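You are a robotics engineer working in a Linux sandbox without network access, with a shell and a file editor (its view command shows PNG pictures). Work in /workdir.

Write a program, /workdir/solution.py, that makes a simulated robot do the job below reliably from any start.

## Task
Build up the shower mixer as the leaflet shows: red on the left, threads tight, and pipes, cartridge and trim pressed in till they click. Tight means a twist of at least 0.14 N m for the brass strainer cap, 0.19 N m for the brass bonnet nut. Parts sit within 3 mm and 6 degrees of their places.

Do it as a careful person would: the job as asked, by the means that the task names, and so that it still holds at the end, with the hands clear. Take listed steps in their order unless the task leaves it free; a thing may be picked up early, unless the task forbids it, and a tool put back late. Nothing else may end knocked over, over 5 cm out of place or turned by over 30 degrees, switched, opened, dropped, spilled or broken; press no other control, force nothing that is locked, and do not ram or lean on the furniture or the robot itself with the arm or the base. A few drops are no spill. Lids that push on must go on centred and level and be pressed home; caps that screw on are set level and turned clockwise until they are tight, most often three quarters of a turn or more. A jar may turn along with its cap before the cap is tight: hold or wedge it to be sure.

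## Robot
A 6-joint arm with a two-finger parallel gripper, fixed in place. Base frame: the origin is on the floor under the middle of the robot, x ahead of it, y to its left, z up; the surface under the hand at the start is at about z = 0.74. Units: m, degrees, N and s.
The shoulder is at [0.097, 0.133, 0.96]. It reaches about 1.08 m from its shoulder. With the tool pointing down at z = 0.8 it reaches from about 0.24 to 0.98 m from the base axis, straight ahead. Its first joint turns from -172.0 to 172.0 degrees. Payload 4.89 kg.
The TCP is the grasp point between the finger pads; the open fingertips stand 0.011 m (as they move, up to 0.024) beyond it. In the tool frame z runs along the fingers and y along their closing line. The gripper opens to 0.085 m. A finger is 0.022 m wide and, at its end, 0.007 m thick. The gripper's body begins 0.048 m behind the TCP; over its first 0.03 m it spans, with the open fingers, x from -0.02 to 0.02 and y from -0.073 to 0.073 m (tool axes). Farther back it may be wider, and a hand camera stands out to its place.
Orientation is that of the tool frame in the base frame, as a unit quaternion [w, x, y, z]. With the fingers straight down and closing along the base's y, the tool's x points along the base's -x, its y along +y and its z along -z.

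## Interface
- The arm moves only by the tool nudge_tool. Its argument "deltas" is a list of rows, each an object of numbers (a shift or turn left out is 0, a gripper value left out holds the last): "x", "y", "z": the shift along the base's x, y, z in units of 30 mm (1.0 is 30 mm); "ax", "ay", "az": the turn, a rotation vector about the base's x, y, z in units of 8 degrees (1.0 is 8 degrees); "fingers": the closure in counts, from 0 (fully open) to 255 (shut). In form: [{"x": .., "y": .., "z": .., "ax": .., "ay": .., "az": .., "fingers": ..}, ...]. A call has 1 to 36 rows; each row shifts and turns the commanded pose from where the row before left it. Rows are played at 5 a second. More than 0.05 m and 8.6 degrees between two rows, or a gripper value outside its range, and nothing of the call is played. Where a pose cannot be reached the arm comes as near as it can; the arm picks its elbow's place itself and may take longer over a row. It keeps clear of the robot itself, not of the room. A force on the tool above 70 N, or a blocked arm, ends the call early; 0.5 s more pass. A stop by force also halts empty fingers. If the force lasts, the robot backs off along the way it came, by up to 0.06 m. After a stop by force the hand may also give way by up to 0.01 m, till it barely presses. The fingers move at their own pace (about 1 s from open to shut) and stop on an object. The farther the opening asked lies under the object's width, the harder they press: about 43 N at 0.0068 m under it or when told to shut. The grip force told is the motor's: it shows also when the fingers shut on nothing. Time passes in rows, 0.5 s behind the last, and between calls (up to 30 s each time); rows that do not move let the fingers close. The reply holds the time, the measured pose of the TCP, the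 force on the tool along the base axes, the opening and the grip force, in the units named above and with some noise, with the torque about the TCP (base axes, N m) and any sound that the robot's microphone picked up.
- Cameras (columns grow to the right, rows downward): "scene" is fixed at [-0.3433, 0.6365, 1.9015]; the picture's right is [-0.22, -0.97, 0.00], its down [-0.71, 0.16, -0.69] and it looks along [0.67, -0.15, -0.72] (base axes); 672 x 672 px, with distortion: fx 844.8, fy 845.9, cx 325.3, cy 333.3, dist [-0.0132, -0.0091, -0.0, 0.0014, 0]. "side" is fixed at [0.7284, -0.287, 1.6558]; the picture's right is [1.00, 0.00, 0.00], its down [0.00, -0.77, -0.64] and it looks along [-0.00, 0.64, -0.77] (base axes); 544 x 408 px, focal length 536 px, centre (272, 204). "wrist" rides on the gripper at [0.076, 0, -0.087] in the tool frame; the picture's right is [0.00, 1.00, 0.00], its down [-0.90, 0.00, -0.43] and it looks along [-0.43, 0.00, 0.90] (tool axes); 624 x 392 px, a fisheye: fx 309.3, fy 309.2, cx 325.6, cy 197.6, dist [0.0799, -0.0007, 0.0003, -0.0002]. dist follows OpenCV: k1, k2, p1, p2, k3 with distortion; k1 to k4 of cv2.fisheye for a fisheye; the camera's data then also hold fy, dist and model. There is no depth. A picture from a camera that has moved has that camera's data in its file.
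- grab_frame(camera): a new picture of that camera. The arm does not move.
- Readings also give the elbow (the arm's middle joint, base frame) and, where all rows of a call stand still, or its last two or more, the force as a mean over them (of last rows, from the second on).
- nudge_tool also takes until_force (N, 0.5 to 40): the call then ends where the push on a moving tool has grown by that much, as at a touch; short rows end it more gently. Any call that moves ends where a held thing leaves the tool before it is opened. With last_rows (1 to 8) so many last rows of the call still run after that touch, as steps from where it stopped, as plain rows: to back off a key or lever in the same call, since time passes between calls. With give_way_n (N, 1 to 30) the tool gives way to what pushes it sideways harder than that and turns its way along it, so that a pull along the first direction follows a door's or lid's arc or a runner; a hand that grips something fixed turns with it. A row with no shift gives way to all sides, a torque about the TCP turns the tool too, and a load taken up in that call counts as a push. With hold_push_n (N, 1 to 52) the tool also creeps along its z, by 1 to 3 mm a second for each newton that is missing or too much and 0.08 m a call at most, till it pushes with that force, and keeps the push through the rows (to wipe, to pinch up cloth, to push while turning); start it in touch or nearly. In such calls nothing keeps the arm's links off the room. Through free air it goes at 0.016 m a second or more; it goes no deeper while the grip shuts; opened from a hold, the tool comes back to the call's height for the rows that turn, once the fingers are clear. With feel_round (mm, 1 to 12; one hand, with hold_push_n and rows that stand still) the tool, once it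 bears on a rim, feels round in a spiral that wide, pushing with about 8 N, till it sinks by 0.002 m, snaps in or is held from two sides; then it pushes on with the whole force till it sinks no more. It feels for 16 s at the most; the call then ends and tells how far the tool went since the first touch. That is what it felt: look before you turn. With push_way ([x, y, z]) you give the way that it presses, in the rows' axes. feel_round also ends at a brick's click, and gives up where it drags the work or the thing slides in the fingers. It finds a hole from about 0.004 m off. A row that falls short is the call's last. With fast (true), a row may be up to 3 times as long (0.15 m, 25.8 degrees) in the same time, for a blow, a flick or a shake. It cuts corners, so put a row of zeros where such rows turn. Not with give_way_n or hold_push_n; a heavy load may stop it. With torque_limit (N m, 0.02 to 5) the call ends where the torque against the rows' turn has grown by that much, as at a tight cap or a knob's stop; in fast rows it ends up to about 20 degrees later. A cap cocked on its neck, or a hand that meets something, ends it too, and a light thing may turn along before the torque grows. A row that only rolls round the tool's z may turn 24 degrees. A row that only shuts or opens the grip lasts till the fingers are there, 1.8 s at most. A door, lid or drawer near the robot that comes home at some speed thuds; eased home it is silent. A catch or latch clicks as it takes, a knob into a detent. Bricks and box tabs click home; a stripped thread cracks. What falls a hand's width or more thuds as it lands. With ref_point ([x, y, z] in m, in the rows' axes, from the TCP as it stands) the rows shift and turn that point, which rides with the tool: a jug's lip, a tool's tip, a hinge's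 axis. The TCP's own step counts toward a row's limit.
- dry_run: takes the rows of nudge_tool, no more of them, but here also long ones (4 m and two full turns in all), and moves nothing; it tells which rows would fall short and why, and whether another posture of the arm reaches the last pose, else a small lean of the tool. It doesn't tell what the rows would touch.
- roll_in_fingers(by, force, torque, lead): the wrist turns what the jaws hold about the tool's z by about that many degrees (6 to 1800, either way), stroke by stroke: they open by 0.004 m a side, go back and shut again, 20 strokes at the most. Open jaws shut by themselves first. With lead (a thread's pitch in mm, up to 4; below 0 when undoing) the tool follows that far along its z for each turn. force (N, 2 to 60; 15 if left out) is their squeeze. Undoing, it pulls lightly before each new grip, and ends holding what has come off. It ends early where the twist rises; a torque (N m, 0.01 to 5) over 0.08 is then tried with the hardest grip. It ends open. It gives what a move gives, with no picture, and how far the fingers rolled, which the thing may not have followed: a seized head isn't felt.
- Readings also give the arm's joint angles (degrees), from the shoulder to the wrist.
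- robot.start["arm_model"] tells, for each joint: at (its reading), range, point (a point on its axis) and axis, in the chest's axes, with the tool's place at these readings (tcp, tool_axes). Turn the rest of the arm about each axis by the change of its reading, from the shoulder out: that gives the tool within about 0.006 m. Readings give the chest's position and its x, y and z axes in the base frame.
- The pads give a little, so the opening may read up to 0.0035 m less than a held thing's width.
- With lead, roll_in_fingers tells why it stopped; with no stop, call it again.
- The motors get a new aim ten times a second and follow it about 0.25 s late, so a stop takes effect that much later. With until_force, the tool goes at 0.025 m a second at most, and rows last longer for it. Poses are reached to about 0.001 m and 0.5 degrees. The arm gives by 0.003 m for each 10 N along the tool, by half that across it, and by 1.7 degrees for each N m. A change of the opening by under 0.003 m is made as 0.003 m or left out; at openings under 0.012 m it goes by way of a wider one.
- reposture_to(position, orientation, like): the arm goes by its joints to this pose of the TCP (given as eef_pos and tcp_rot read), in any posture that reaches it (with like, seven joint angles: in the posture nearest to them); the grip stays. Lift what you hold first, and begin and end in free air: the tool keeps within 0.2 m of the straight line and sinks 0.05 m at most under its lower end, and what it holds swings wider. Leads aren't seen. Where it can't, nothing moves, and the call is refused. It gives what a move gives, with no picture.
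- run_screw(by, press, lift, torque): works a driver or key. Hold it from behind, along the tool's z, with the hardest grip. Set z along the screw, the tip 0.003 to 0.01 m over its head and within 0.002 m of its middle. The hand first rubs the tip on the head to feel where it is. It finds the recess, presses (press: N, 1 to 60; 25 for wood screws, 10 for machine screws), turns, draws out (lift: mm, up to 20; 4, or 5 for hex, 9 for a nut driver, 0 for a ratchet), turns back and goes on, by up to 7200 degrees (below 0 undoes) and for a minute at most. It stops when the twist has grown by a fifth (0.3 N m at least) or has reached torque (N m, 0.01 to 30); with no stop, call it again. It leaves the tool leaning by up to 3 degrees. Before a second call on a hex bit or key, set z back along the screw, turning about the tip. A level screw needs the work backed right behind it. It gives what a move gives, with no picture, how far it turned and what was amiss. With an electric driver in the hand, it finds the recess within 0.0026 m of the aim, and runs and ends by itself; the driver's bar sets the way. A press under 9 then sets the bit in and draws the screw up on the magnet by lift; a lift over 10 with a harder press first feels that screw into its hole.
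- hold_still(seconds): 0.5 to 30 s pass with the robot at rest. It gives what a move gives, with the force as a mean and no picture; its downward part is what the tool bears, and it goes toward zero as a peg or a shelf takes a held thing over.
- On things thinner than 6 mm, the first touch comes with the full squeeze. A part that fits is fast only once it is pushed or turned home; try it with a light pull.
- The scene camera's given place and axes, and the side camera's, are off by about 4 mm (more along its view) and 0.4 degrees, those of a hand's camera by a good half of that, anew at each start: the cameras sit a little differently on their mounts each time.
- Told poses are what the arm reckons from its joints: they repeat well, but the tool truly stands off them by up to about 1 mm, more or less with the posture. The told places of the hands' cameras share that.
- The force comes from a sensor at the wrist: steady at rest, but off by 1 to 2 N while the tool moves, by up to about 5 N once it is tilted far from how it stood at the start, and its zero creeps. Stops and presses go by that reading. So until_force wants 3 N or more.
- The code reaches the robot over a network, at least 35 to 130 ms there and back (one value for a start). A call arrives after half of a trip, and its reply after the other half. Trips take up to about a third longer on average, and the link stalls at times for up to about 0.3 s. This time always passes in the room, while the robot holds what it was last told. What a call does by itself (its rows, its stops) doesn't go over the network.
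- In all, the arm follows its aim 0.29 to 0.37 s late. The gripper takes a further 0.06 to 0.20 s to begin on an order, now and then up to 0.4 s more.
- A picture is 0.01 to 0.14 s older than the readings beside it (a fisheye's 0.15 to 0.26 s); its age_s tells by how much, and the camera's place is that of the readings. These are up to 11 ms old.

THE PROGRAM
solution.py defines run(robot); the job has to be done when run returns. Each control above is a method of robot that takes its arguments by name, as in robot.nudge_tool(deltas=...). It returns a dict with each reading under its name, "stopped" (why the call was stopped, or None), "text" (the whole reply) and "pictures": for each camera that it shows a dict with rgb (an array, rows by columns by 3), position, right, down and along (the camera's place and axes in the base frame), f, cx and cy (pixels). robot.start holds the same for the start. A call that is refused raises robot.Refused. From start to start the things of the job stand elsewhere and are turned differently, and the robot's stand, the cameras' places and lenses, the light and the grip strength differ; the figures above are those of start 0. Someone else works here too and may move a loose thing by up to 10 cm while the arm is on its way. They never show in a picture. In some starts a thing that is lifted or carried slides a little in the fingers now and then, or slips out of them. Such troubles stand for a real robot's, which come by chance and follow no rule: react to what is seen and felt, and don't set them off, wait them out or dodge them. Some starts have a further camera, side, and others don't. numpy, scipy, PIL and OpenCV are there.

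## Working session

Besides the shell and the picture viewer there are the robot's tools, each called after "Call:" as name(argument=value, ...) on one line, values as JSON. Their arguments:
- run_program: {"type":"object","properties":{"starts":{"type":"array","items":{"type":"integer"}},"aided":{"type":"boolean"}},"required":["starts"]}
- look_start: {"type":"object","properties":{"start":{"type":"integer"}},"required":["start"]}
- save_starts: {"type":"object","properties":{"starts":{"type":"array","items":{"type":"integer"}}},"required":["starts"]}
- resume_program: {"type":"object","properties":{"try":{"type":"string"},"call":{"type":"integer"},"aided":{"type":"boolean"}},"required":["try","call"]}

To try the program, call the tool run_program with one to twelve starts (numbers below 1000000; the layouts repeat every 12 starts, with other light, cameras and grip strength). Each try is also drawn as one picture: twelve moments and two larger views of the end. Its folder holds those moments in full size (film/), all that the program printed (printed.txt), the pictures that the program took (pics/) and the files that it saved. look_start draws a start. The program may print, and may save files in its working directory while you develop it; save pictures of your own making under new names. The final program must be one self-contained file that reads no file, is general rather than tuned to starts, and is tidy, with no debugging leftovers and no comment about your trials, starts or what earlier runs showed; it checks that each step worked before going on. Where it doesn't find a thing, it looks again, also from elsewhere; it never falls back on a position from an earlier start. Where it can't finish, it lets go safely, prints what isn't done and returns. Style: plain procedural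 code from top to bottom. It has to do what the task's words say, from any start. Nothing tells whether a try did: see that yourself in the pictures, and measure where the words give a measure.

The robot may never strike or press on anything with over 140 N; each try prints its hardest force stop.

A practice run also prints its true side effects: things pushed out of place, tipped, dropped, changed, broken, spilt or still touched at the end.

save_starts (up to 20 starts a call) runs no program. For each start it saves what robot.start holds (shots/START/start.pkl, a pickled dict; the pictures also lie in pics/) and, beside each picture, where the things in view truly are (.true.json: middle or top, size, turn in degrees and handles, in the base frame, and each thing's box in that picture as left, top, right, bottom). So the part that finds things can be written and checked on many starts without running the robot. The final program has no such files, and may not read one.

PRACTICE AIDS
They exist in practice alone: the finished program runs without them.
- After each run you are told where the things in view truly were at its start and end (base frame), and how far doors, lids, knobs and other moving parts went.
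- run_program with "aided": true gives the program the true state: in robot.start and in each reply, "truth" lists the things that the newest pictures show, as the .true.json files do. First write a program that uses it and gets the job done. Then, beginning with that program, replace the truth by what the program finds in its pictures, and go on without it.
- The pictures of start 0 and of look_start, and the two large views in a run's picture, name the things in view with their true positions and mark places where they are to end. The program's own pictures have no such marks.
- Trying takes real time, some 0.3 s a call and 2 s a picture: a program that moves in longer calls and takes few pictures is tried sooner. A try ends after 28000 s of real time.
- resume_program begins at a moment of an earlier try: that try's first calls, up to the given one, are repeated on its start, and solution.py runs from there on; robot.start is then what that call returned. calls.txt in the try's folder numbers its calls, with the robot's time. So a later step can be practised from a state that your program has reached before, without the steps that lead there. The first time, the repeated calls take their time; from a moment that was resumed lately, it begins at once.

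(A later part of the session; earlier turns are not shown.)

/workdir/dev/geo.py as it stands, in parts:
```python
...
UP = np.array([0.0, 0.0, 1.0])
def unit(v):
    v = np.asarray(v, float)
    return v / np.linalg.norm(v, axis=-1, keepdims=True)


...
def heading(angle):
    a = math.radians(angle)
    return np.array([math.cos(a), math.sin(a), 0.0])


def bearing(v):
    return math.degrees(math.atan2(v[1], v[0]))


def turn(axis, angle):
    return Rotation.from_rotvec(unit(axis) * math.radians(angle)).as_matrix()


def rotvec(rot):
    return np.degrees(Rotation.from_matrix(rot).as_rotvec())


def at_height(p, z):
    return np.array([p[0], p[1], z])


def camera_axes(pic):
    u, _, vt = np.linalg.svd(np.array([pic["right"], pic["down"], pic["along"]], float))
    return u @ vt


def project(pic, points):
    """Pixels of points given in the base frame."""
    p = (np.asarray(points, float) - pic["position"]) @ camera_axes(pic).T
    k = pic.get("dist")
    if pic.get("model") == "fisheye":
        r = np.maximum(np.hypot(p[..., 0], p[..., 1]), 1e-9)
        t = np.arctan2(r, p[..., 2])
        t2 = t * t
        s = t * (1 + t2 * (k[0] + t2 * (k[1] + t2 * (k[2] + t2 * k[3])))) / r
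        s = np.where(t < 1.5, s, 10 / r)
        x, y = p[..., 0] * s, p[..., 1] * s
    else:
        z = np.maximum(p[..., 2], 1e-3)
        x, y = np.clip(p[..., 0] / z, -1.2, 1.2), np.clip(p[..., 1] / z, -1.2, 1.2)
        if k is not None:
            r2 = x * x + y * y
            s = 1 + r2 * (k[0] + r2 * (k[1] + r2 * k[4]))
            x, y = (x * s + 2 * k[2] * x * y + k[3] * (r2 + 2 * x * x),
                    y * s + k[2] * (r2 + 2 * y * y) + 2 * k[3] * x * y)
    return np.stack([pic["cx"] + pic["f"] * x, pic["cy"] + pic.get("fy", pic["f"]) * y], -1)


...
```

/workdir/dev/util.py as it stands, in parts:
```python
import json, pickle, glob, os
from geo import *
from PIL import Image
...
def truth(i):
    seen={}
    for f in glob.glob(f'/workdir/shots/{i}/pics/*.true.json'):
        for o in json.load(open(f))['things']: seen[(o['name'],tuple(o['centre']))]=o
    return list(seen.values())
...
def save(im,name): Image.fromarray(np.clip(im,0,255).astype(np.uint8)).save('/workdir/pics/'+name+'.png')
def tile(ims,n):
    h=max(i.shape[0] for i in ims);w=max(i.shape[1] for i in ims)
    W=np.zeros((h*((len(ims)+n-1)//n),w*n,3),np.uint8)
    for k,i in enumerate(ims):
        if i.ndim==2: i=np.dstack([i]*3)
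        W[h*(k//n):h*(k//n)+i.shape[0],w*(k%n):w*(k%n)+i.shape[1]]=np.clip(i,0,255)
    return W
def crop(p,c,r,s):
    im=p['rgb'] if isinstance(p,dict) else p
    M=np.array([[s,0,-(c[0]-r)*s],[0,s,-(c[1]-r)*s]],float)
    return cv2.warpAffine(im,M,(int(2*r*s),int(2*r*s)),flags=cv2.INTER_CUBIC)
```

```bash
cd /workdir; cat runs/006_start1/log.txt | tr -s ' '
```

```text
s [0. 0. 0.] [ 0.5 0.2 -0.8] [-0.2 0.2 -0.1]
m [0.2 0.2 0. ] [ 0.4 0.2 -0.7] [-0.2 0.2 -0.1]
m [0.4 0.4 0. ] [ 0.4 0.2 -0.7] [-0.2 0.2 -0.1]
m [0.7 0.6 0. ] [ 0.7 1.2 -0.7] [-0.2 0.2 -0.1]
m [0.9 0.8 0. ] [ 0.7 1.2 -0.7] [-0.2 0.2 -0.1]
m [1.1 1. 0. ] [ 1.4 0.8 -0.6] [-0.2 0.2 -0.1]
m [1.3 1.2 0. ] [ 1.4 0.8 -0.5] [-0.2 0.2 -0.1]
m [1.6 1.4 0. ] [ 2.1 1.7 -0.7] [-0.2 0.2 -0.1]
m [1.3 1.2 0. ] [ 2.1 1.7 -0.6] [-0.2 0.2 -0.1]
m [1.1 1. 0. ] [ 1.5 0.9 -0.6] [-0.2 0.2 -0.1]
m [0.9 0.8 0. ] [ 1.5 1. -0.7] [-0.2 0.2 -0.1]
m [0.7 0.6 0. ] [ 1.5 1. -0.7] [-0.2 0.2 -0.1]
m [0.4 0.4 0. ] [ 0.3 0.2 -0.6] [-0.2 0.2 -0.1]
m [0.2 0.2 0. ] [ 0.3 0.2 -0.6] [-0.2 0.2 -0.1]
m [0. 0. 0.] [ 0.3 0.2 -0.6] [-0.2 0.2 -0.1]
m [-0.2 0.2 0. ] [ 0.3 0.2 -0.6] [-0.2 0.2 -0.1]
m [-0.4 0.4 0. ] [ 0.3 0.2 -0.6] [-0.2 0.2 -0.1]
m [-0.6 0.7 0. ] [-0.7 0.6 -0.6] [-0.2 0.2 -0.1]
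m [-0.8 0.9 0. ] [-0.6 0.6 -0.6] [-0.2 0.2 -0.1]
m [-1. 1.1 0. ] [-0.6 0.6 -0.5] [-0.2 0.2 -0.1]
m [-1.2 1.3 0. ] [-0.6 0.6 -0.6] [-0.2 0.2 -0.1]
m [-1.4 1.6 0. ] [-1.3 1.7 -0.7] [-0.2 0.2 -0.1]
m [-1.2 1.3 0. ] [-1.3 1.7 -0.6] [-0.2 0.2 -0.1]
m [-1. 1.1 0. ] [-0.4 1.7 -0.5] [-0.2 0.2 -0.1]
m [-0.8 0.9 0. ] [-0.7 0.6 -0.5] [-0.2 0.2 -0.1]
m [-0.6 0.7 0. ] [-0.7 0.6 -0.5] [-0.2 0.2 -0.1]
m [-0.4 0.4 0. ] [ 0.3 0.2 -0.6] [-0.2 0.2 -0.1]
m [-0.2 0.2 0. ] [ 0.3 0.2 -0.6] [-0.2 0.2 -0.1]
m [0. 0. 0.] [ 0.2 0.2 -0.6] [-0.2 0.2 -0.1]
m [0. 0. 0.3] [ 0.3 0.2 -0.6] [-0.2 0.2 -0.1]
m [0. 0. 0.6] [ 0.3 0.2 -0.6] [-0.2 0.2 -0.1]
m [0. 0. 0.9] [0.2 0.2 0.6] [-0.2 0.2 -0.1]
m [0. 0. 1.2] [0.2 0.2 0.6] [-0.2 0.2 -0.1]
m [0. 0. 1.5] [0.2 0.2 0.6] [-0.2 0.2 -0.1]
m [0. 0. 1.8] [0.3 0.2 1.7] [-0.2 0.2 -0.1]
m [0. 0. 2.1] [0.3 0.2 1.6] [-0.2 0.2 -0.1]
m [0. 0. 1.8] [0.2 0.2 1.6] [-0.2 0.2 -0.1]
m [0. 0. 1.5] [0.2 0.2 1.6] [-0.2 0.2 -0.1]
m [0. 0. 1.2] [0.3 0.3 0.6] [-0.2 0.2 -0.1]
m [0. 0. 0.9] [0.4 0.3 0.6] [-0.2 0.2 -0.1]
m [0. 0. 0.6] [0.3 0.3 0.6] [-0.2 0.2 -0.1]
m [0. 0. 0.3] [ 0.2 0.1 -0.4] [-0.2 0.2 -0.1]
m [0. 0. 0.] [ 0.2 0.1 -0.3] [-0.2 0.2 -0.1]
wait [0. 0. 0.] [ 0.3 0.1 -0.4] [-0.2 0.2 -0.1]
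updown [0. 0. 0.] [ 0.3 0.2 -0.1] [-0.2 0.2 -0.1]
updown [0. 0. 0.] [ 0.3 0.2 -0.4] [-0.2 0.2 -0.1]
updown [0. 0. 0.] [ 0.3 0.3 -0.8] [-0.2 0.2 -0.1]
updown [0. 0. 0.] [ 0.2 0.1 -0.9] [-0.2 0.2 -0.1]
updown [0. 0. 0.] [ 0.3 0.2 -0.1] [-0.2 0.2 -0.1]
updown [0. 0. 0.] [ 0.3 0.3 -0.6] [-0.2 0.2 -0.1]
updown [0. 0. 0.] [ 0.2 0.2 -0.4] [-0.2 0.2 -0.1]
updown [0. 0. 0.] [ 0.2 0.2 -0.8] [-0.2 0.2 -0.1]
down [ 0. 0. -6.] [ 0.1 0.4 -6.2] [-0.2 0.2 -0.1]
down [ 0. 0. -12.] [ 0.2 0.3 -12.6] [-0.2 0.2 -0.1]
down [ 0. 0. -18.] [ 0.2 0.7 -17.9] [-0.2 0.2 -0.1]
down [ 0. 0. -24.] [ 0.3 0.6 -24. ] [-0.2 0.2 -0.1]
down [ 0. 0. -30.] [ 0. 0.5 -30.5] [-0.2 0.2 -0.1]
down [ 0. 0. -36.] [ 0.3 0.9 -36.6] [-0.2 0.2 -0.1]
servo [-0.3 -0.9 0.6] [ 0.3 -0.8 0. ] [-0.2 0.2 -0.1]
servo [-0.6 -0.4 0.6] [-0.6 -0.8 -0.2] [-0.2 0.2 -0.1]
servo [-0.2 0.2 0.7] [-0.1 0.7 0. ] [-0.2 0.2 -0.1]
servo [-0.1 -0.3 0.7] [-0.1 0.6 0. ] [-0.2 0.2 -0.1]
servo [-0.1 -0.7 0.7] [ 0.4 -0.7 0. ] [-0.2 0.2 -0.1]
servo [-0.4 -0.3 0.7] [-0.1 0.6 -0.1] [-0.2 0.2 -0.1]
servo [-0.3 -0.7 0.8] [-0.4 -0.4 -0.1] [-0.2 0.2 -0.1]
servo [-0.1 -0.4 0.9] [0.8 0.2 0. ] [-0.2 0.2 -0.1]
c0 0.0852 0.7511 [-0.18, -0.15, 0.37] [ 0.1 0. -0.1]
c80 0.0585 0.7595 [0.06, 0.21, 0.43] [ 0.1 0. -0.1]
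c120 0.0453 0.7619 [-0.82, 0.21, 0.31] [0.1 0. 0.4]
c160 0.0312 0.7637 [-0.22, -0.11, 0.67] [ 0.1 0. -0.1]
c200 0.0183 0.7643 [-0.42, -0.62, 0.77] [-0.1 -0. -0.1]
c255 0.0 0.7641 [-0.88, -0.4, 0.36] [-0.1 -0. -0.1]
```

```bash
cd /workdir/dev
python3 - <<'EOF'
s=open('geo.py').read()
s=s.replace('''def camera_axes(pic):''','''def pose(place=(0, 0, 0), axes=None):
    """The 4 x 4 matrix of a place and of axes (as columns)."""
    m = np.eye(4)
    m[:3, 3] = place
    if axes is not None:
        m[:3, :3] = axes
    return m


def upright(place, yaw):
    return pose(place, turn(UP, yaw))


def apply(m, points):
    return np.asarray(points, float) @ m[:3, :3].T + m[:3, 3]


def shifted(m, shift):
    return pose(m[:3, 3] + shift, m[:3, :3])


def changed(m, change):
    """A pose shifted by change[:3] and turned about its own origin by the rotation vector change[3:]."""
    return pose(m[:3, 3] + change[:3], Rotation.from_rotvec(change[3:], degrees=True).as_matrix() @ m[:3, :3])


def frame(x, z):
    """Axes with the given z, and with x as near to the given one as can be."""
    z = unit(z)
    x = unit(x - z * (x @ z))
    return np.column_stack([x, np.cross(z, x), z])


def camera_axes(pic):''')
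open('a_geo.py','w').write(s)
EOF
sed -i 's/^from geo import/from a_geo import/' util.py
cat > b_parts.py <<'EOF'


def disc(radius, z, x=0, y=0, n=48):
    a = np.arange(n) * 2 * math.pi / n
    return np.column_stack([x + radius * np.cos(a), y + radius * np.sin(a), np.full(n, z)]) * MM


def drum(*profile, x=0, y=0, n=48):
    return np.vstack([disc(radius, z, x, y, n) for radius, z in profile])


def box(xs, ys, zs):
    return np.array([(x, y, z) for x in xs for y in ys for z in zs]) * MM


MM = 0.001
OUTLINES = {
    "body": [("dark", disc(13.6, 106.3))]
    + [("dark", disc(7.6, 83.4, x)) for x in (-66, 66)]
    + [("dark", drum((4, 48), (4, 108.4), x=x, y=y, n=24)) for x in (-34, 34) for y in (-44, 44)]
    + [("red", box((-77, -55), (-56.5, -34.5), [40])), ("blue", box((55, 77), (-56.5, -34.5), [40]))],
    "strainer": [("grey", drum((7.5, 30), (7.5, 40))), ("grey", drum((6.5, 0), (6.5, 30)))],
    "cap": [("brass", drum((17.3, 0), (17.3, 24), (15.5, 26), n=6) @ turn(UP, 30))],
    "red pipe": [("red", drum((7.5, 0), (7.5, 90)))],
    "blue pipe": [("blue", drum((7.5, 0), (7.5, 90)))],
    "cartridge": [("grey", drum((12, 0), (13, 1.5), (13, 50))), ("grey", drum((8, 50), (8, 86))), ("brass", drum((4, 86), (4, 106))), ("blue", box((13, 17), (-2.5, 2.5), (44, 50)))],
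    "nut": [("brass", drum((22, 0), (22, 17), (21, 18)))],
    "ring": [("red", drum((15, 0), (15, 12)))],
    "sleeve": [("grey", disc(25, 60))],
    "plate": [("grey", disc(85, 2)), ("red", disc(10, 5, -55)), ("blue", disc(10, 5, 55)), ("grey", disc(28, 20))],
    "lever": [("grey", drum((21, 26), (17, 30))), ("grey", box((21, 85), (-7, 7), (18, 26)))],
    "button": [("grey", drum((13, 8), (13, 14.5), (11.5, 16)))],
}
EOF
cat > c_vis.py <<'EOF'


LENS_AXES = frame(np.array([0.0, 1.0, 0.0]), [-0.4305, 0, 0.9026])
NOMINAL_MOUNT = pose([0.076, 0, -0.087], LENS_AXES)


def ramp(v, zero, one):
    return np.clip((v - zero) / (one - zero), 0, 1)


def add_tints(pic):
    """Rates each pixel's colour against that of the table's wood, which takes out the light and the colour cast."""
    pic["smooth"] = cv2.GaussianBlur(pic["rgb"].astype(np.float32), (0, 0), 0.6)
    logs = np.log(pic["smooth"] + 10)
    a, b, light = logs[..., 0] - logs[..., 1], logs[..., 2] - logs[..., 1], logs.mean(-1)
    wood = (a > 0.1) & (a < 0.5) & (b < -0.2) & (b > -0.6) & (light > 4.2)
    a, b, light = (v - np.median(v[wood]) for v in (a, b, light))
    blue = ramp(b, 0.55, 0.8)
    grey = ramp(b, 0.1, 0.22) * ramp(a, 0.03, -0.06) * (1 - blue)
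    pic["tints"] = {
        "brass": ramp(b, -0.2, -0.4),
        "red": ramp(a, 0.25, 0.5) * ramp(b, -0.15, 0.05),
        "blue": blue,
        "grey": grey,
        "white": grey * ramp(light, -0.15, 0.1),
        "dark": ramp(light, -0.5, -1.3),
        "wood": ramp(abs(a), 0.22, 0.12) * ramp(abs(b), 0.2, 0.1) * ramp(light, -1.0, -0.6),
    }
    return pic


def mounted(pic, mount):
    """The picture with its camera placed by the tool's pose and the camera's mount."""
    m = pic["tool"] @ mount
    return dict(pic, position=m[:3, 3], right=m[:3, 0], down=m[:3, 1], along=m[:3, 2])


def sample(image, pixels):
    px = np.asarray(pixels, np.float32)
    return cv2.remap(image, px[..., 0], px[..., 1], cv2.INTER_LINEAR)


def outline(pic, solid):
    """Points along the outline of a convex solid as the camera sees it, with their outward normals in the picture."""
    sight = solid - pic["position"]
    local = sight @ frame(pic["right"], sight.mean(0))
    corners = solid[cv2.convexHull((local[:, :2] / local[:, 2:]).astype(np.float32), returnPoints=False)[:, 0]]
    corners = np.vstack([corners, corners[:1]])
    way = np.r_[0, np.cumsum(np.linalg.norm(np.diff(project(pic, corners), axis=0), axis=1))]
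    at = np.linspace(0, way[-1], int(np.clip(way[-1] / 3, 8, 200)) + 1)[:-1] + 0.7
    points, ahead = (np.column_stack([np.interp(s, way, c, period=way[-1]) for c in corners.T]) for s in (at, at + 0.3))
    px = project(pic, points)
    normals = unit(project(pic, ahead) - px + 1e-9)[:, ::-1] * (1, -1)
    return points, normals * np.sign(np.sum(normals * (px - px.mean(0))))


def find_edges(pic, px, normals, tint, reach):
    """Seeks along each normal for the sharpest edge that has the tint on its inner side."""
    steps = np.arange(-reach - 2.5, reach + 2.6, 0.5)
    line = px[:, None] + normals[:, None] * steps[:, None]
    sideways = normals[:, None, ::-1] * (1, -1)
    colour = sum(sample(pic["smooth"], line + k * sideways) for k in (-1, 0, 1)) / 3
    inside = sample(pic["tints"][tint], line)
    slope = np.linalg.norm(colour[:, 2:] - colour[:, :-2], axis=-1)[:, 3:-3]
    before, here, after = slope[:, :-2], slope[:, 1:-1], slope[:, 2:]
    fall = (inside[:, :-8] - inside[:, 8:])[:, 1:-1]
    merit = np.sqrt(here) * fall * ((here >= before) & (here >= after) & (here > 3) & (fall > 0.15))
    pick = np.arange(len(px)), merit.argmax(1)
    bend = np.minimum(before[pick] - 2 * here[pick] + after[pick], -1e-6)
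    offset = steps[5:-5][pick[1]] + 0.25 * (before[pick] - after[pick]) / bend
    return px + normals * offset[:, None], merit[pick] > 0


def fit_outline(pics, solids, guess, slack, reaches=(5, 3, 2, 1.5), mount=None):
    slack = np.r_[np.multiply(slack[:3], MM), slack[3:], [0] * 6 if mount is None else [0.003] * 3 + [0.5] * 3]
    free = slack > 0

    def unpack(x):
        change = np.zeros(12)
        change[free] = x * slack[free]
        if mount is None:
            return changed(guess, change[:6]), None, pics
        new_mount = changed(mount, change[6:])
        return changed(guess, change[:6]), new_mount, [mounted(pic, new_mount) for pic in pics]

    def misses(x):
        where, _, views = unpack(x)
        return np.concatenate([np.sum((project(view, apply(where, points)) - edges) * normals, 1)
                               for view, (points, edges, normals) in zip(views, matches)])

    x = np.zeros(free.sum())
    for reach in reaches:
        where, _, views = unpack(x)
        matches, in_sight = [], 0
        for view in views:
            found = []
            for tint, solid in solids:
                points, normals = outline(view, apply(where, solid))
                px = project(view, points)
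                edges, ok = find_edges(view, px, normals, tint, reach)
                seen = sample(view["clear"], px[None])[0] > 0.99
                in_sight += seen.sum()
                found.append((apply(np.linalg.inv(where), points)[ok & seen], edges[ok & seen], normals[ok & seen]))
            matches.append([np.vstack(column) for column in zip(*found)])
        for _ in range(4):
            miss = misses(x)
            slopes = np.column_stack([(misses(x + 0.001 * e) - miss) / 0.001 for e in np.eye(len(x))])
            weight = 1 / (1 + (3 * miss / reach) ** 2)
            x = x - np.linalg.solve(slopes.T * weight @ slopes + np.eye(len(x)), slopes.T * weight @ miss + x)
    where, new_mount, _ = unpack(x)
    return where, np.sum(abs(misses(x)) < 0.8) / max(in_sight, 30), new_mount


def plan_view(pics, tint, z, centre, half, cell):
    """A tint on the level z, seen from above in a square about the centre: the mean over the pictures that show it."""
    ticks = np.arange(-half, half + cell / 2, cell)
    xs, ys = np.meshgrid(centre[0] + ticks, centre[1] + ticks, indexing="ij")
    points = np.dstack([xs, ys, np.full(xs.shape, z)])
    total, weights = 0, 1e-6
    for pic in pics:
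        px, sight = project(pic, points), points - pic["position"]
        weight = sample(pic["clear"], px) * (sight[..., 2] ** 2 / np.sum(sight ** 2, -1)) ** 2
        total, weights = total + weight * sample(pic["tints"][tint], px), weights + weight
    return total / weights
EOF
cat > lib.py <<'EOF'
from util import *
for _f in ('b_parts.py','c_vis.py'): exec(open('/workdir/dev/'+_f).read())
def old(run,n,mount=NOMINAL_MOUNT):
    p=pickle.load(open(glob.glob(f'/workdir/runs/{run:03d}_*/{n}.pkl')[0],'rb'))
    if 'tool' not in p: p['tool']=pose(p['p'],camera_axes(p).T@LENS_AXES.T)
    if 'clear' not in p:
        p['clear']=np.zeros(p['rgb'].shape[:2],np.float32);p['clear'][2:-2,2:-2]=1
        p['clear'][243:,:222]=0;p['clear'][243:,425:]=0
    return mounted(add_tints(p),mount)
def draw(p,solids,T,r=None,size=500,col=(0,255,0)):
    px=np.vstack([project(p,outline(p,apply(T,s))[0]) for t,s in solids])
    c=(px.min(0)+px.max(0))/2;r=r or (px.max(0)-px.min(0)).max()/2+10;s=size/2/r
    im=crop(p,c,r,s)
    for u in (px-c+r)*s: cv2.circle(im,tuple(int(round(v)) for v in u),1,col,-1)
    return im
EOF
cat > t5.py <<'EOF'
from lib import *
import time
P=[old(5,f'cal_{k}') for k in range(7)]
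B,yaw=pickle.load(open('../runs/005_start1/rough.pkl','rb'))
sq=np.array([(x,y,0) for x in (-9,0,9) for y in (-9,0,9)])
G=[('red',box((-75,-66,-57),(-54,-37),[40])),('blue',box((57,66,75),(-54,-37),[40])),('dark',np.vstack([disc(5,83,-66,n=8),disc(5,83,66,n=8),disc(11,106,n=8)]))]
best=(0,)
g=np.arange(-0.024,0.0241,0.002);xy=np.array([B+(x,y,0) for x in g for y in g])
for y in np.arange(yaw-6,yaw+6.1,1):
    s=sum(sample(p['tints'][t],project(p,xy[:,None]+q@turn(UP,y).T)).mean(1) for t,q in G for p in P[::2])
    if s.max()>best[0]: best=(s.max(),xy[s.argmax()],y)
print(best)
T0=upright(best[1],best[2])
for sub in (P,P[::2],P[1::2]):
    t=time.time();T,q,M=fit_outline(sub,OUTLINES['body'],T0,(5,5,0,0,0,3),(8,5,3,2,1.5),NOMINAL_MOUNT)
    print(T[:3,3],bearing(T[:3,0]),q,1000*(M-NOMINAL_MOUNT)[:3,3],rotvec(M[:3,:3]@LENS_AXES.T),time.time()-t)
T,q,M=fit_outline(P,OUTLINES['body'],T0,(5,5,0,0,0,3),(8,5,3,2,1.5),NOMINAL_MOUNT)
P=[mounted(p,M) for p in P]
for p in P:
    U,q,_=fit_outline([p],OUTLINES['body'],T,(3,3,3,0,0,1));print(1000*(U-T)[:3,3],q)
for t,s in OUTLINES['body']:
    U,q,_=fit_outline(P,[(t,s)],T,(3,3,3,0,0,0));print(t,1000*s.mean(0),1000*T[:3,:3].T@(U-T)[:3,3],round(q,2))
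pickle.dump((T,M),open('cal5.pkl','wb'))
S=[old(5,n,M) for n in ('sock_01','sock_10','sock_11')]
X=turn([0,1,0],90).T
sock=lambda s:[('grey',disc(11,s*124,-57)@X),('grey',disc(8,s*124,-57)@X),('brass',drum((12,s*100),(12,s*120),x=-57)@X)]
save(tile([draw(P[0],OUTLINES['body'],T,size=750),draw(P[3],OUTLINES['body'],T,size=750),draw(S[1],sock(-1),T,size=500),draw(S[2],sock(-1),T,size=500)],2)[:1250],'t')
P=[old(3,f'body_{k}') for k in range(10)]
T,q,M=fit_outline(P,OUTLINES['body'],upright((0.6089,0.467,0.74),-45),(5,5,2,0,0,3),(8,5,3,2,1.5),NOMINAL_MOUNT)
print(T[:3,3],bearing(T[:3,0]),q,1000*(M-NOMINAL_MOUNT)[:3,3],rotvec(M[:3,:3]@LENS_AXES.T))
EOF
python3 t5.py
```

```text
(np.float32(8.715676), array([0.5361, 0.4679, 0.74  ]), np.float64(-45.0))
[0.5372 0.4668 0.74  ] -45.077461512927236 0.6850980392156862 [-0.7162  1.5786  0.2255] [-0.037  -0.0692 -0.0451] 0.30570101737976074
[0.5372 0.4668 0.74  ] -45.074725535719395 0.6801393728222996 [-0.852   1.6152  0.1939] [-0.0266 -0.0295 -0.0477] 0.16734790802001953
[0.5372 0.4668 0.74  ] -45.06748669296424 0.6932735426008969 [-0.4368  1.4986  0.3015] [-0.0592 -0.158  -0.0513] 0.12417125701904297
[0.0442 0.0009 0.0906] 0.6855524079320113
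[ 0.049  -0.0607 -0.1127] 0.7081081081081081
[-0.0871 -0.0968  0.0239] 0.659400544959128
[ 0.0168 -0.0354 -0.001 ] 0.6594594594594595
[-0.0569  0.1279 -0.1151] 0.7087912087912088
[-0.0576  0.0263 -0.0424] 0.7058823529411765
[0.0839 0.042  0.0744] 0.7350427350427351
dark [ -0.    0.  106.3] [-0.0176 -0.0326 -0.0117] 0.91
dark [-66.   -0.   83.4] [ 0.2648  0.0427 -0.0217] 1.0
dark [66.  -0.  83.4] [-0.1941  0.0703  0.0991] 0.99
dark [-34.  -44.   78.2] [0.0284 0.2213 0.3252] 0.66
dark [-34.   44.   78.2] [ 0.0717  0.0176 -0.0101] 0.76
dark [ 34.  -44.   78.2] [-0.1735  0.2753  0.6392] 0.73
dark [34.  44.  78.2] [-0.0494  0.0064  0.042 ] 0.75
red [-66.  -45.5  40. ] [-1.637  -0.351  -0.4133] 0.67
blue [ 66.  -45.5  40. ] [ 1.7507 -0.2528 -0.2054] 0.65
[0.6083 0.4667 0.7385] -45.01822062871121 0.6829679595278246 [ 0.2062 -0.53    0.8107] [-0.0718 -0.1061 -0.1009]
```

View /workdir/pics/t.png

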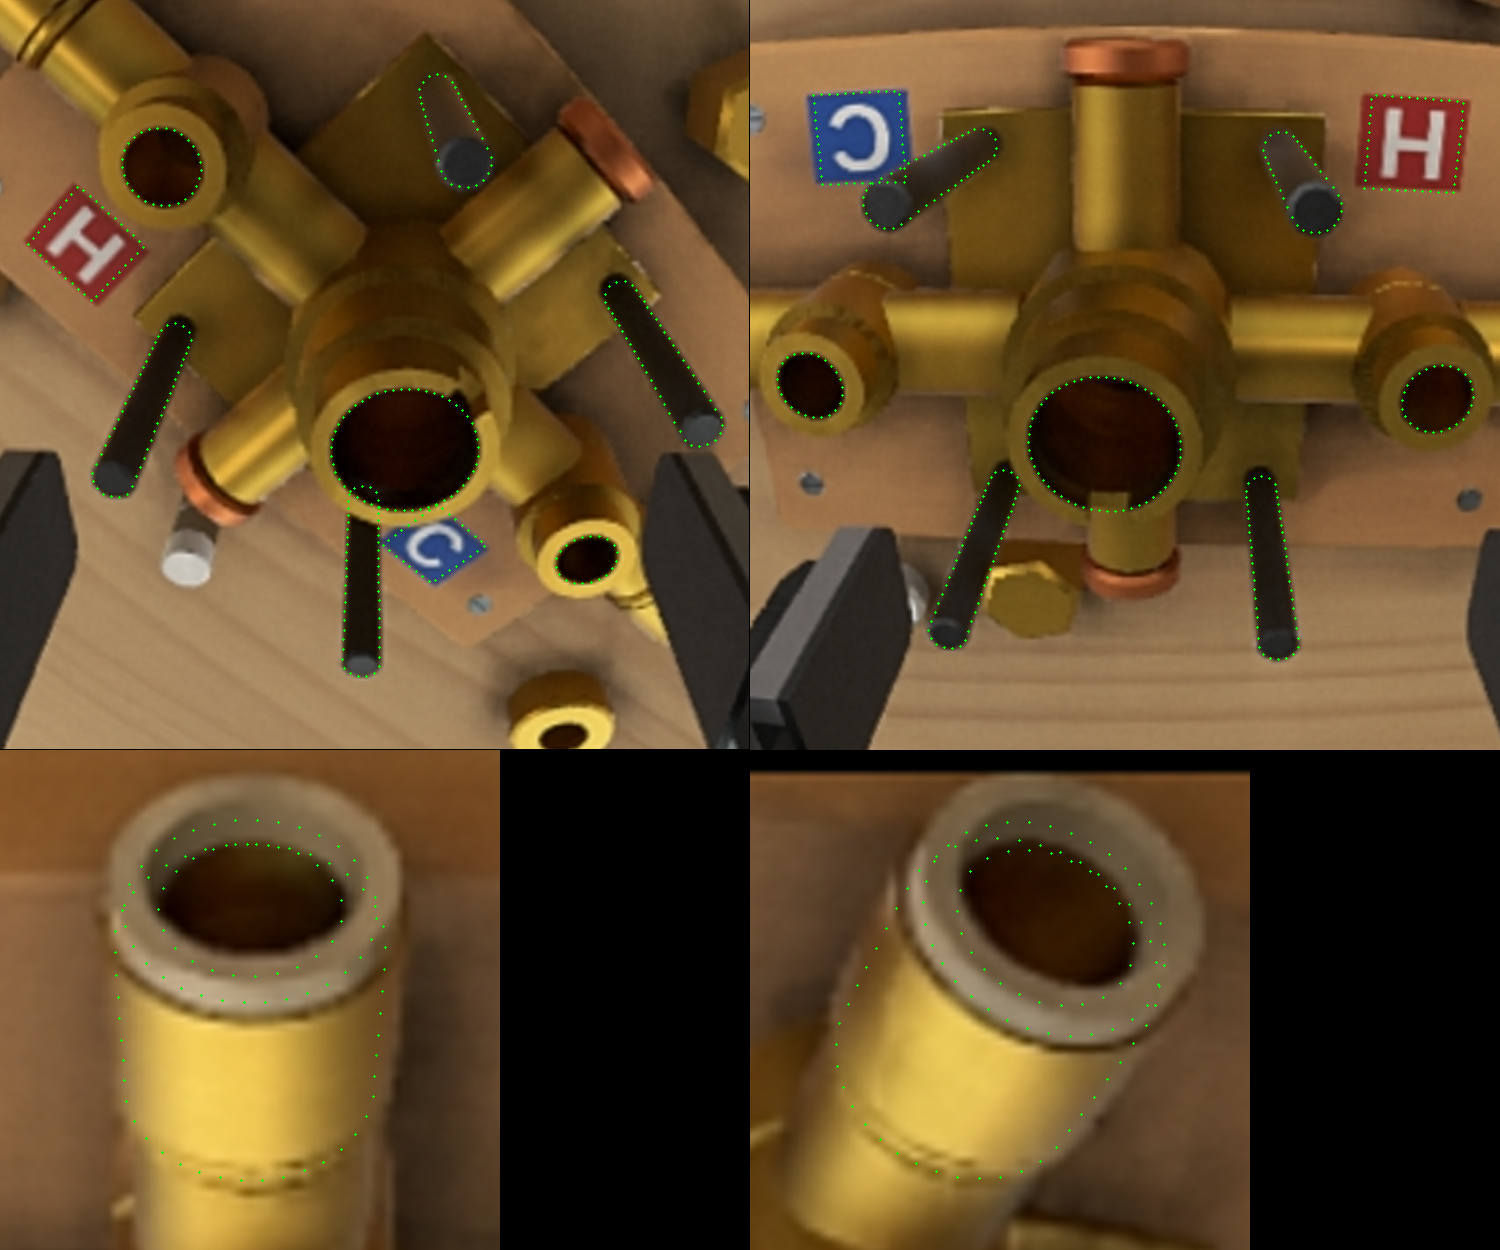

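```bash
cd /workdir/dev; cat > dims.py <<'EOF'
from lib import *
def fitdims(P,f,D0,T0,slack,fixed=(),reaches=(8,6,4,3,2,2),ds=3):
    keys=[k for k in D0 if k not in fixed];slack=np.r_[np.multiply(slack[:3],MM),slack[3:]];fr=slack>0;n=fr.sum()
    def un(x):
        c=np.zeros(6);c[fr]=x[:n]*slack[fr];D=dict(D0);D.update({k:D0[k]+v for k,v in zip(keys,x[n:])});return changed(T0,c),D
    x=np.zeros(n+len(keys))
    for it,reach in enumerate(reaches):
        T,D=un(x);M=[]
        for p in P:
            for t,s in f(**D):
                q,nr=outline(p,apply(T,s));px=project(p,q);e,ok=find_edges(p,px,nr,t,reach);ok&=sample(p['clear'],px[None])[0]>.99
                M.append((e[ok],nr[ok]))
        def res(x):
            T,D=un(x);r=[];k=0
            for p in P:
                for t,s in f(**D):
                    e,nr=M[k];k+=1
                    px=project(p,apply(T,s));h=px[cv2.convexHull(px.astype(np.float32),returnPoints=False)[:,0]]
                    r.append((h@nr.T).max(0)-(e*nr).sum(1))
            return np.concatenate(r+[x[:n],x[n:]/(ds if it else 0.1)])
        x=optimize.least_squares(res,x,loss='cauchy',f_scale=reach/4,diff_step=None,max_nfev=10,jac=lambda x:np.column_stack([(res(x+0.01*e)-res(x))/0.01 for e in np.eye(len(x))])).x
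    T,D=un(x);print({k:round(float(v),1) for k,v in D.items()},T[:3,3],'med',np.median(abs(res(x))).round(2))
    return T,D
EOF
cat > t6.py <<'EOF'
from dims import *
T,M=pickle.load(open('cal5.pkl','rb'))
X=turn([0,1,0],90).T
P=[old(5,f'cal_{k}',M) for k in range(7)];S=[old(5,n,M) for n in ('sock_01','sock_10','sock_11')]
ims=[]
f=lambda z,r,e,R,e2,l:[('grey',drum((R,-e),(R,-e+l),x=-z)@X)]
U,D=fitdims(S[1:]+[P[0],P[1],P[3]],f,dict(z=57,r=8,e=128,R=12,e2=0,l=4),T,(0,0,0,0,0,0));ims+=[draw(p,f(**D),U,size=300) for p in S[1:]]
f=lambda z,r:[('brass',drum((r,s*96),(r,s*123),x=-z)@X) for s in (1,-1)]
U,D=fitdims(S+P,f,dict(z=57,r=13),T,(0,0,0,0,0,0))
f=lambda x,y,h,z:[("red", box((-x-h, -x+h), (-y-h, -y+h), [z])), ("blue", box((x-h,x+h), (-y-h,-y+h), [z]))]
U,D=fitdims(P,f,dict(x=67,y=46,h=12,z=40),T,(0,0,0,0,0,0))
tr=truth(5)
def tp(n,p): return min([o for o in tr if o['name'].endswith(n)],key=lambda o:np.linalg.norm(o['centre']-p['p']))
def go(n,k,f,D,fixed=(),slack=(3,3,3,0,0,0),dyaw=0,T=None,**kw):
    P=[old(4,f'{n}_{i}') for i in k];o=tp(n,P[0])
    if T is None: T=upright(at_height(o['centre'],.74),o['yaw']+dyaw)
    print(n,end=' ');U,D=fitdims(P,f,D,T,slack,fixed,**kw);print('    ',U[:3,0],U[:3,2],o['yaw'])
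    ims.extend(draw(p,f(**D),U,size=300) for p in P[-2:])
go('strainer',(0,1),lambda r,z,r2:[('white',drum((r,z),(r,40))),('grey',drum((r2,0),(r2,z)))],dict(r=7.5,z=30,r2=7))
go('cap',(0,1),lambda r,c:[('brass',drum((r,0),(r,26-c),(r-c,26),n=6)@turn(UP,30))],dict(r=17.3,c=2),slack=(3,3,3,0,0,15))
go('nut',(0,1),lambda r,c:[('brass',drum((r,0),(r,18-c),(r-c,18)))],dict(r=22,c=1))
go('ring',(0,1),lambda r:[('red',drum((r,0),(r,12)))],dict(r=15))
go('button',(0,1),lambda r,z,c:[('grey',drum((r,z),(r,16-c),(r-c,16)))],dict(r=13,z=8,c=1.5))
go('sleeve',(0,1),lambda r:[('grey',disc(r,60))],dict(r=25))
go('lever',(0,1,2),lambda r,z,c,w,z0,z1,l:[('grey',drum((r,z),(c,30))),('grey',box((20,l),(-w,w),(z0,z1)))],dict(r=21,z=26,c=17,w=7,z0=20,z1=27,l=85),
   T=upright(np.array([0.779,0.262,.74])-0.032*heading(-141),-141),slack=(3,3,3,0,0,5))
a=heading(144+90)
go('cartridge',(0,1,2,3),lambda r,h,r2,h2,r3,l0,l1,w:[('grey',drum((r-1.5,0),(r,1.5),(r,h))),('grey',drum((r2,h),(r2,h2))),('brass',drum((r3,h2),(r3,106))),('blue',box((13,17.5),(-w,w),(l0,l1)))],dict(r=13,h=50,r2=8,h2=86,r3=4,l0=44,l1=50,w=2.5),
   T=pose(np.array([0.271,0.542,.753])-0.053*a-0.002*heading(144),frame(heading(144),a)),slack=(3,3,3,3,3,3))
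go('plate',(0,1),lambda r,z,d,rd,zd,rc,zc:[('grey',disc(r,z)),('red',disc(rd,zd,-d)),('blue',disc(rd,zd,d)),('grey',disc(rc,zc))],dict(r=85,z=2,d=55,rd=10,zd=5,rc=28,zc=20),fixed=('zc',),
   T=upright(np.array([0.264,0.885,.747]),176),slack=(3,3,3,6,6,6),reaches=(14,10,6,4,3,2,2))
save(tile(ims,5),'t')
EOF
python3 t6.py
```

```text
{'z': 57.0, 'r': 8.0, 'e': 128.0, 'R': 12.0, 'e2': 0.0, 'l': 4.0} [0.5372 0.4668 0.74  ] med 0.0
{'z': 58.0, 'r': 13.3} [0.5372 0.4668 0.74  ] med 0.5
{'x': 67.9, 'y': 45.8, 'h': 10.9, 'z': 39.7} [0.5372 0.4668 0.74  ] med 0.11
strainer {'r': 7.6, 'z': 30.4, 'r2': 7.6} [0.3137 0.5027 0.7379] med 0.33
     [-0.1045 -0.9945  0.    ] [0. 0. 1.] -96.0
cap {'r': 17.6, 'c': 2.7} [0.1915 0.6814 0.7393] med 0.19
     [0.9821 0.1883 0.    ] [0. 0. 1.] 10.0
nut {'r': 21.6, 'c': 1.6} [0.7308 0.4751 0.7386] med 0.29
     [-0.7193 -0.6947  0.    ] [0. 0. 1.] -136.0
ring {'r': 14.9} [0.59   0.3521 0.738 ] med 0.18
     [-0.809  -0.5878  0.    ] [0. 0. 1.] -144.0
button {'r': 13.0, 'z': 6.9, 'c': 1.5} [0.4885 0.2197 0.7381] med 0.11
     [0.848  0.5299 0.    ] [0. 0. 1.] 32.0
sleeve {'r': 25.1} [0.9051 0.2585 0.7381] med 0.1
     [0.9659 0.2588 0.    ] [0. 0. 1.] 15.0
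lever {'r': 20.9, 'z': 24.6, 'c': 17.5, 'w': 5.2, 'z0': 18.7, 'z1': 22.7, 'l': 84.8} [0.8025 0.2826 0.7378] med 0.37
     [-0.7827 -0.6224  0.    ] [0. 0. 1.] -51.0
cartridge {'r': 13.8, 'h': 51.0, 'r2': 8.7, 'h2': 87.9, 'r3': 4.9, 'l0': 45.8, 'l1': 51.4, 'w': 2.3} [0.3024 0.5839 0.7496] med 0.33
     [-0.7973  0.5788 -0.1714] [-0.5889 -0.8082  0.01  ] 144.0
plate {'r': 85.2, 'z': -3.9, 'd': 57.3, 'rd': 11.0, 'zd': -0.5, 'rc': 29.9, 'zc': 20.0} [0.2627 0.8829 0.7507] med 0.27
     [-0.996   0.0694 -0.057 ] [-0.0524  0.066   0.9964] 176.0
```

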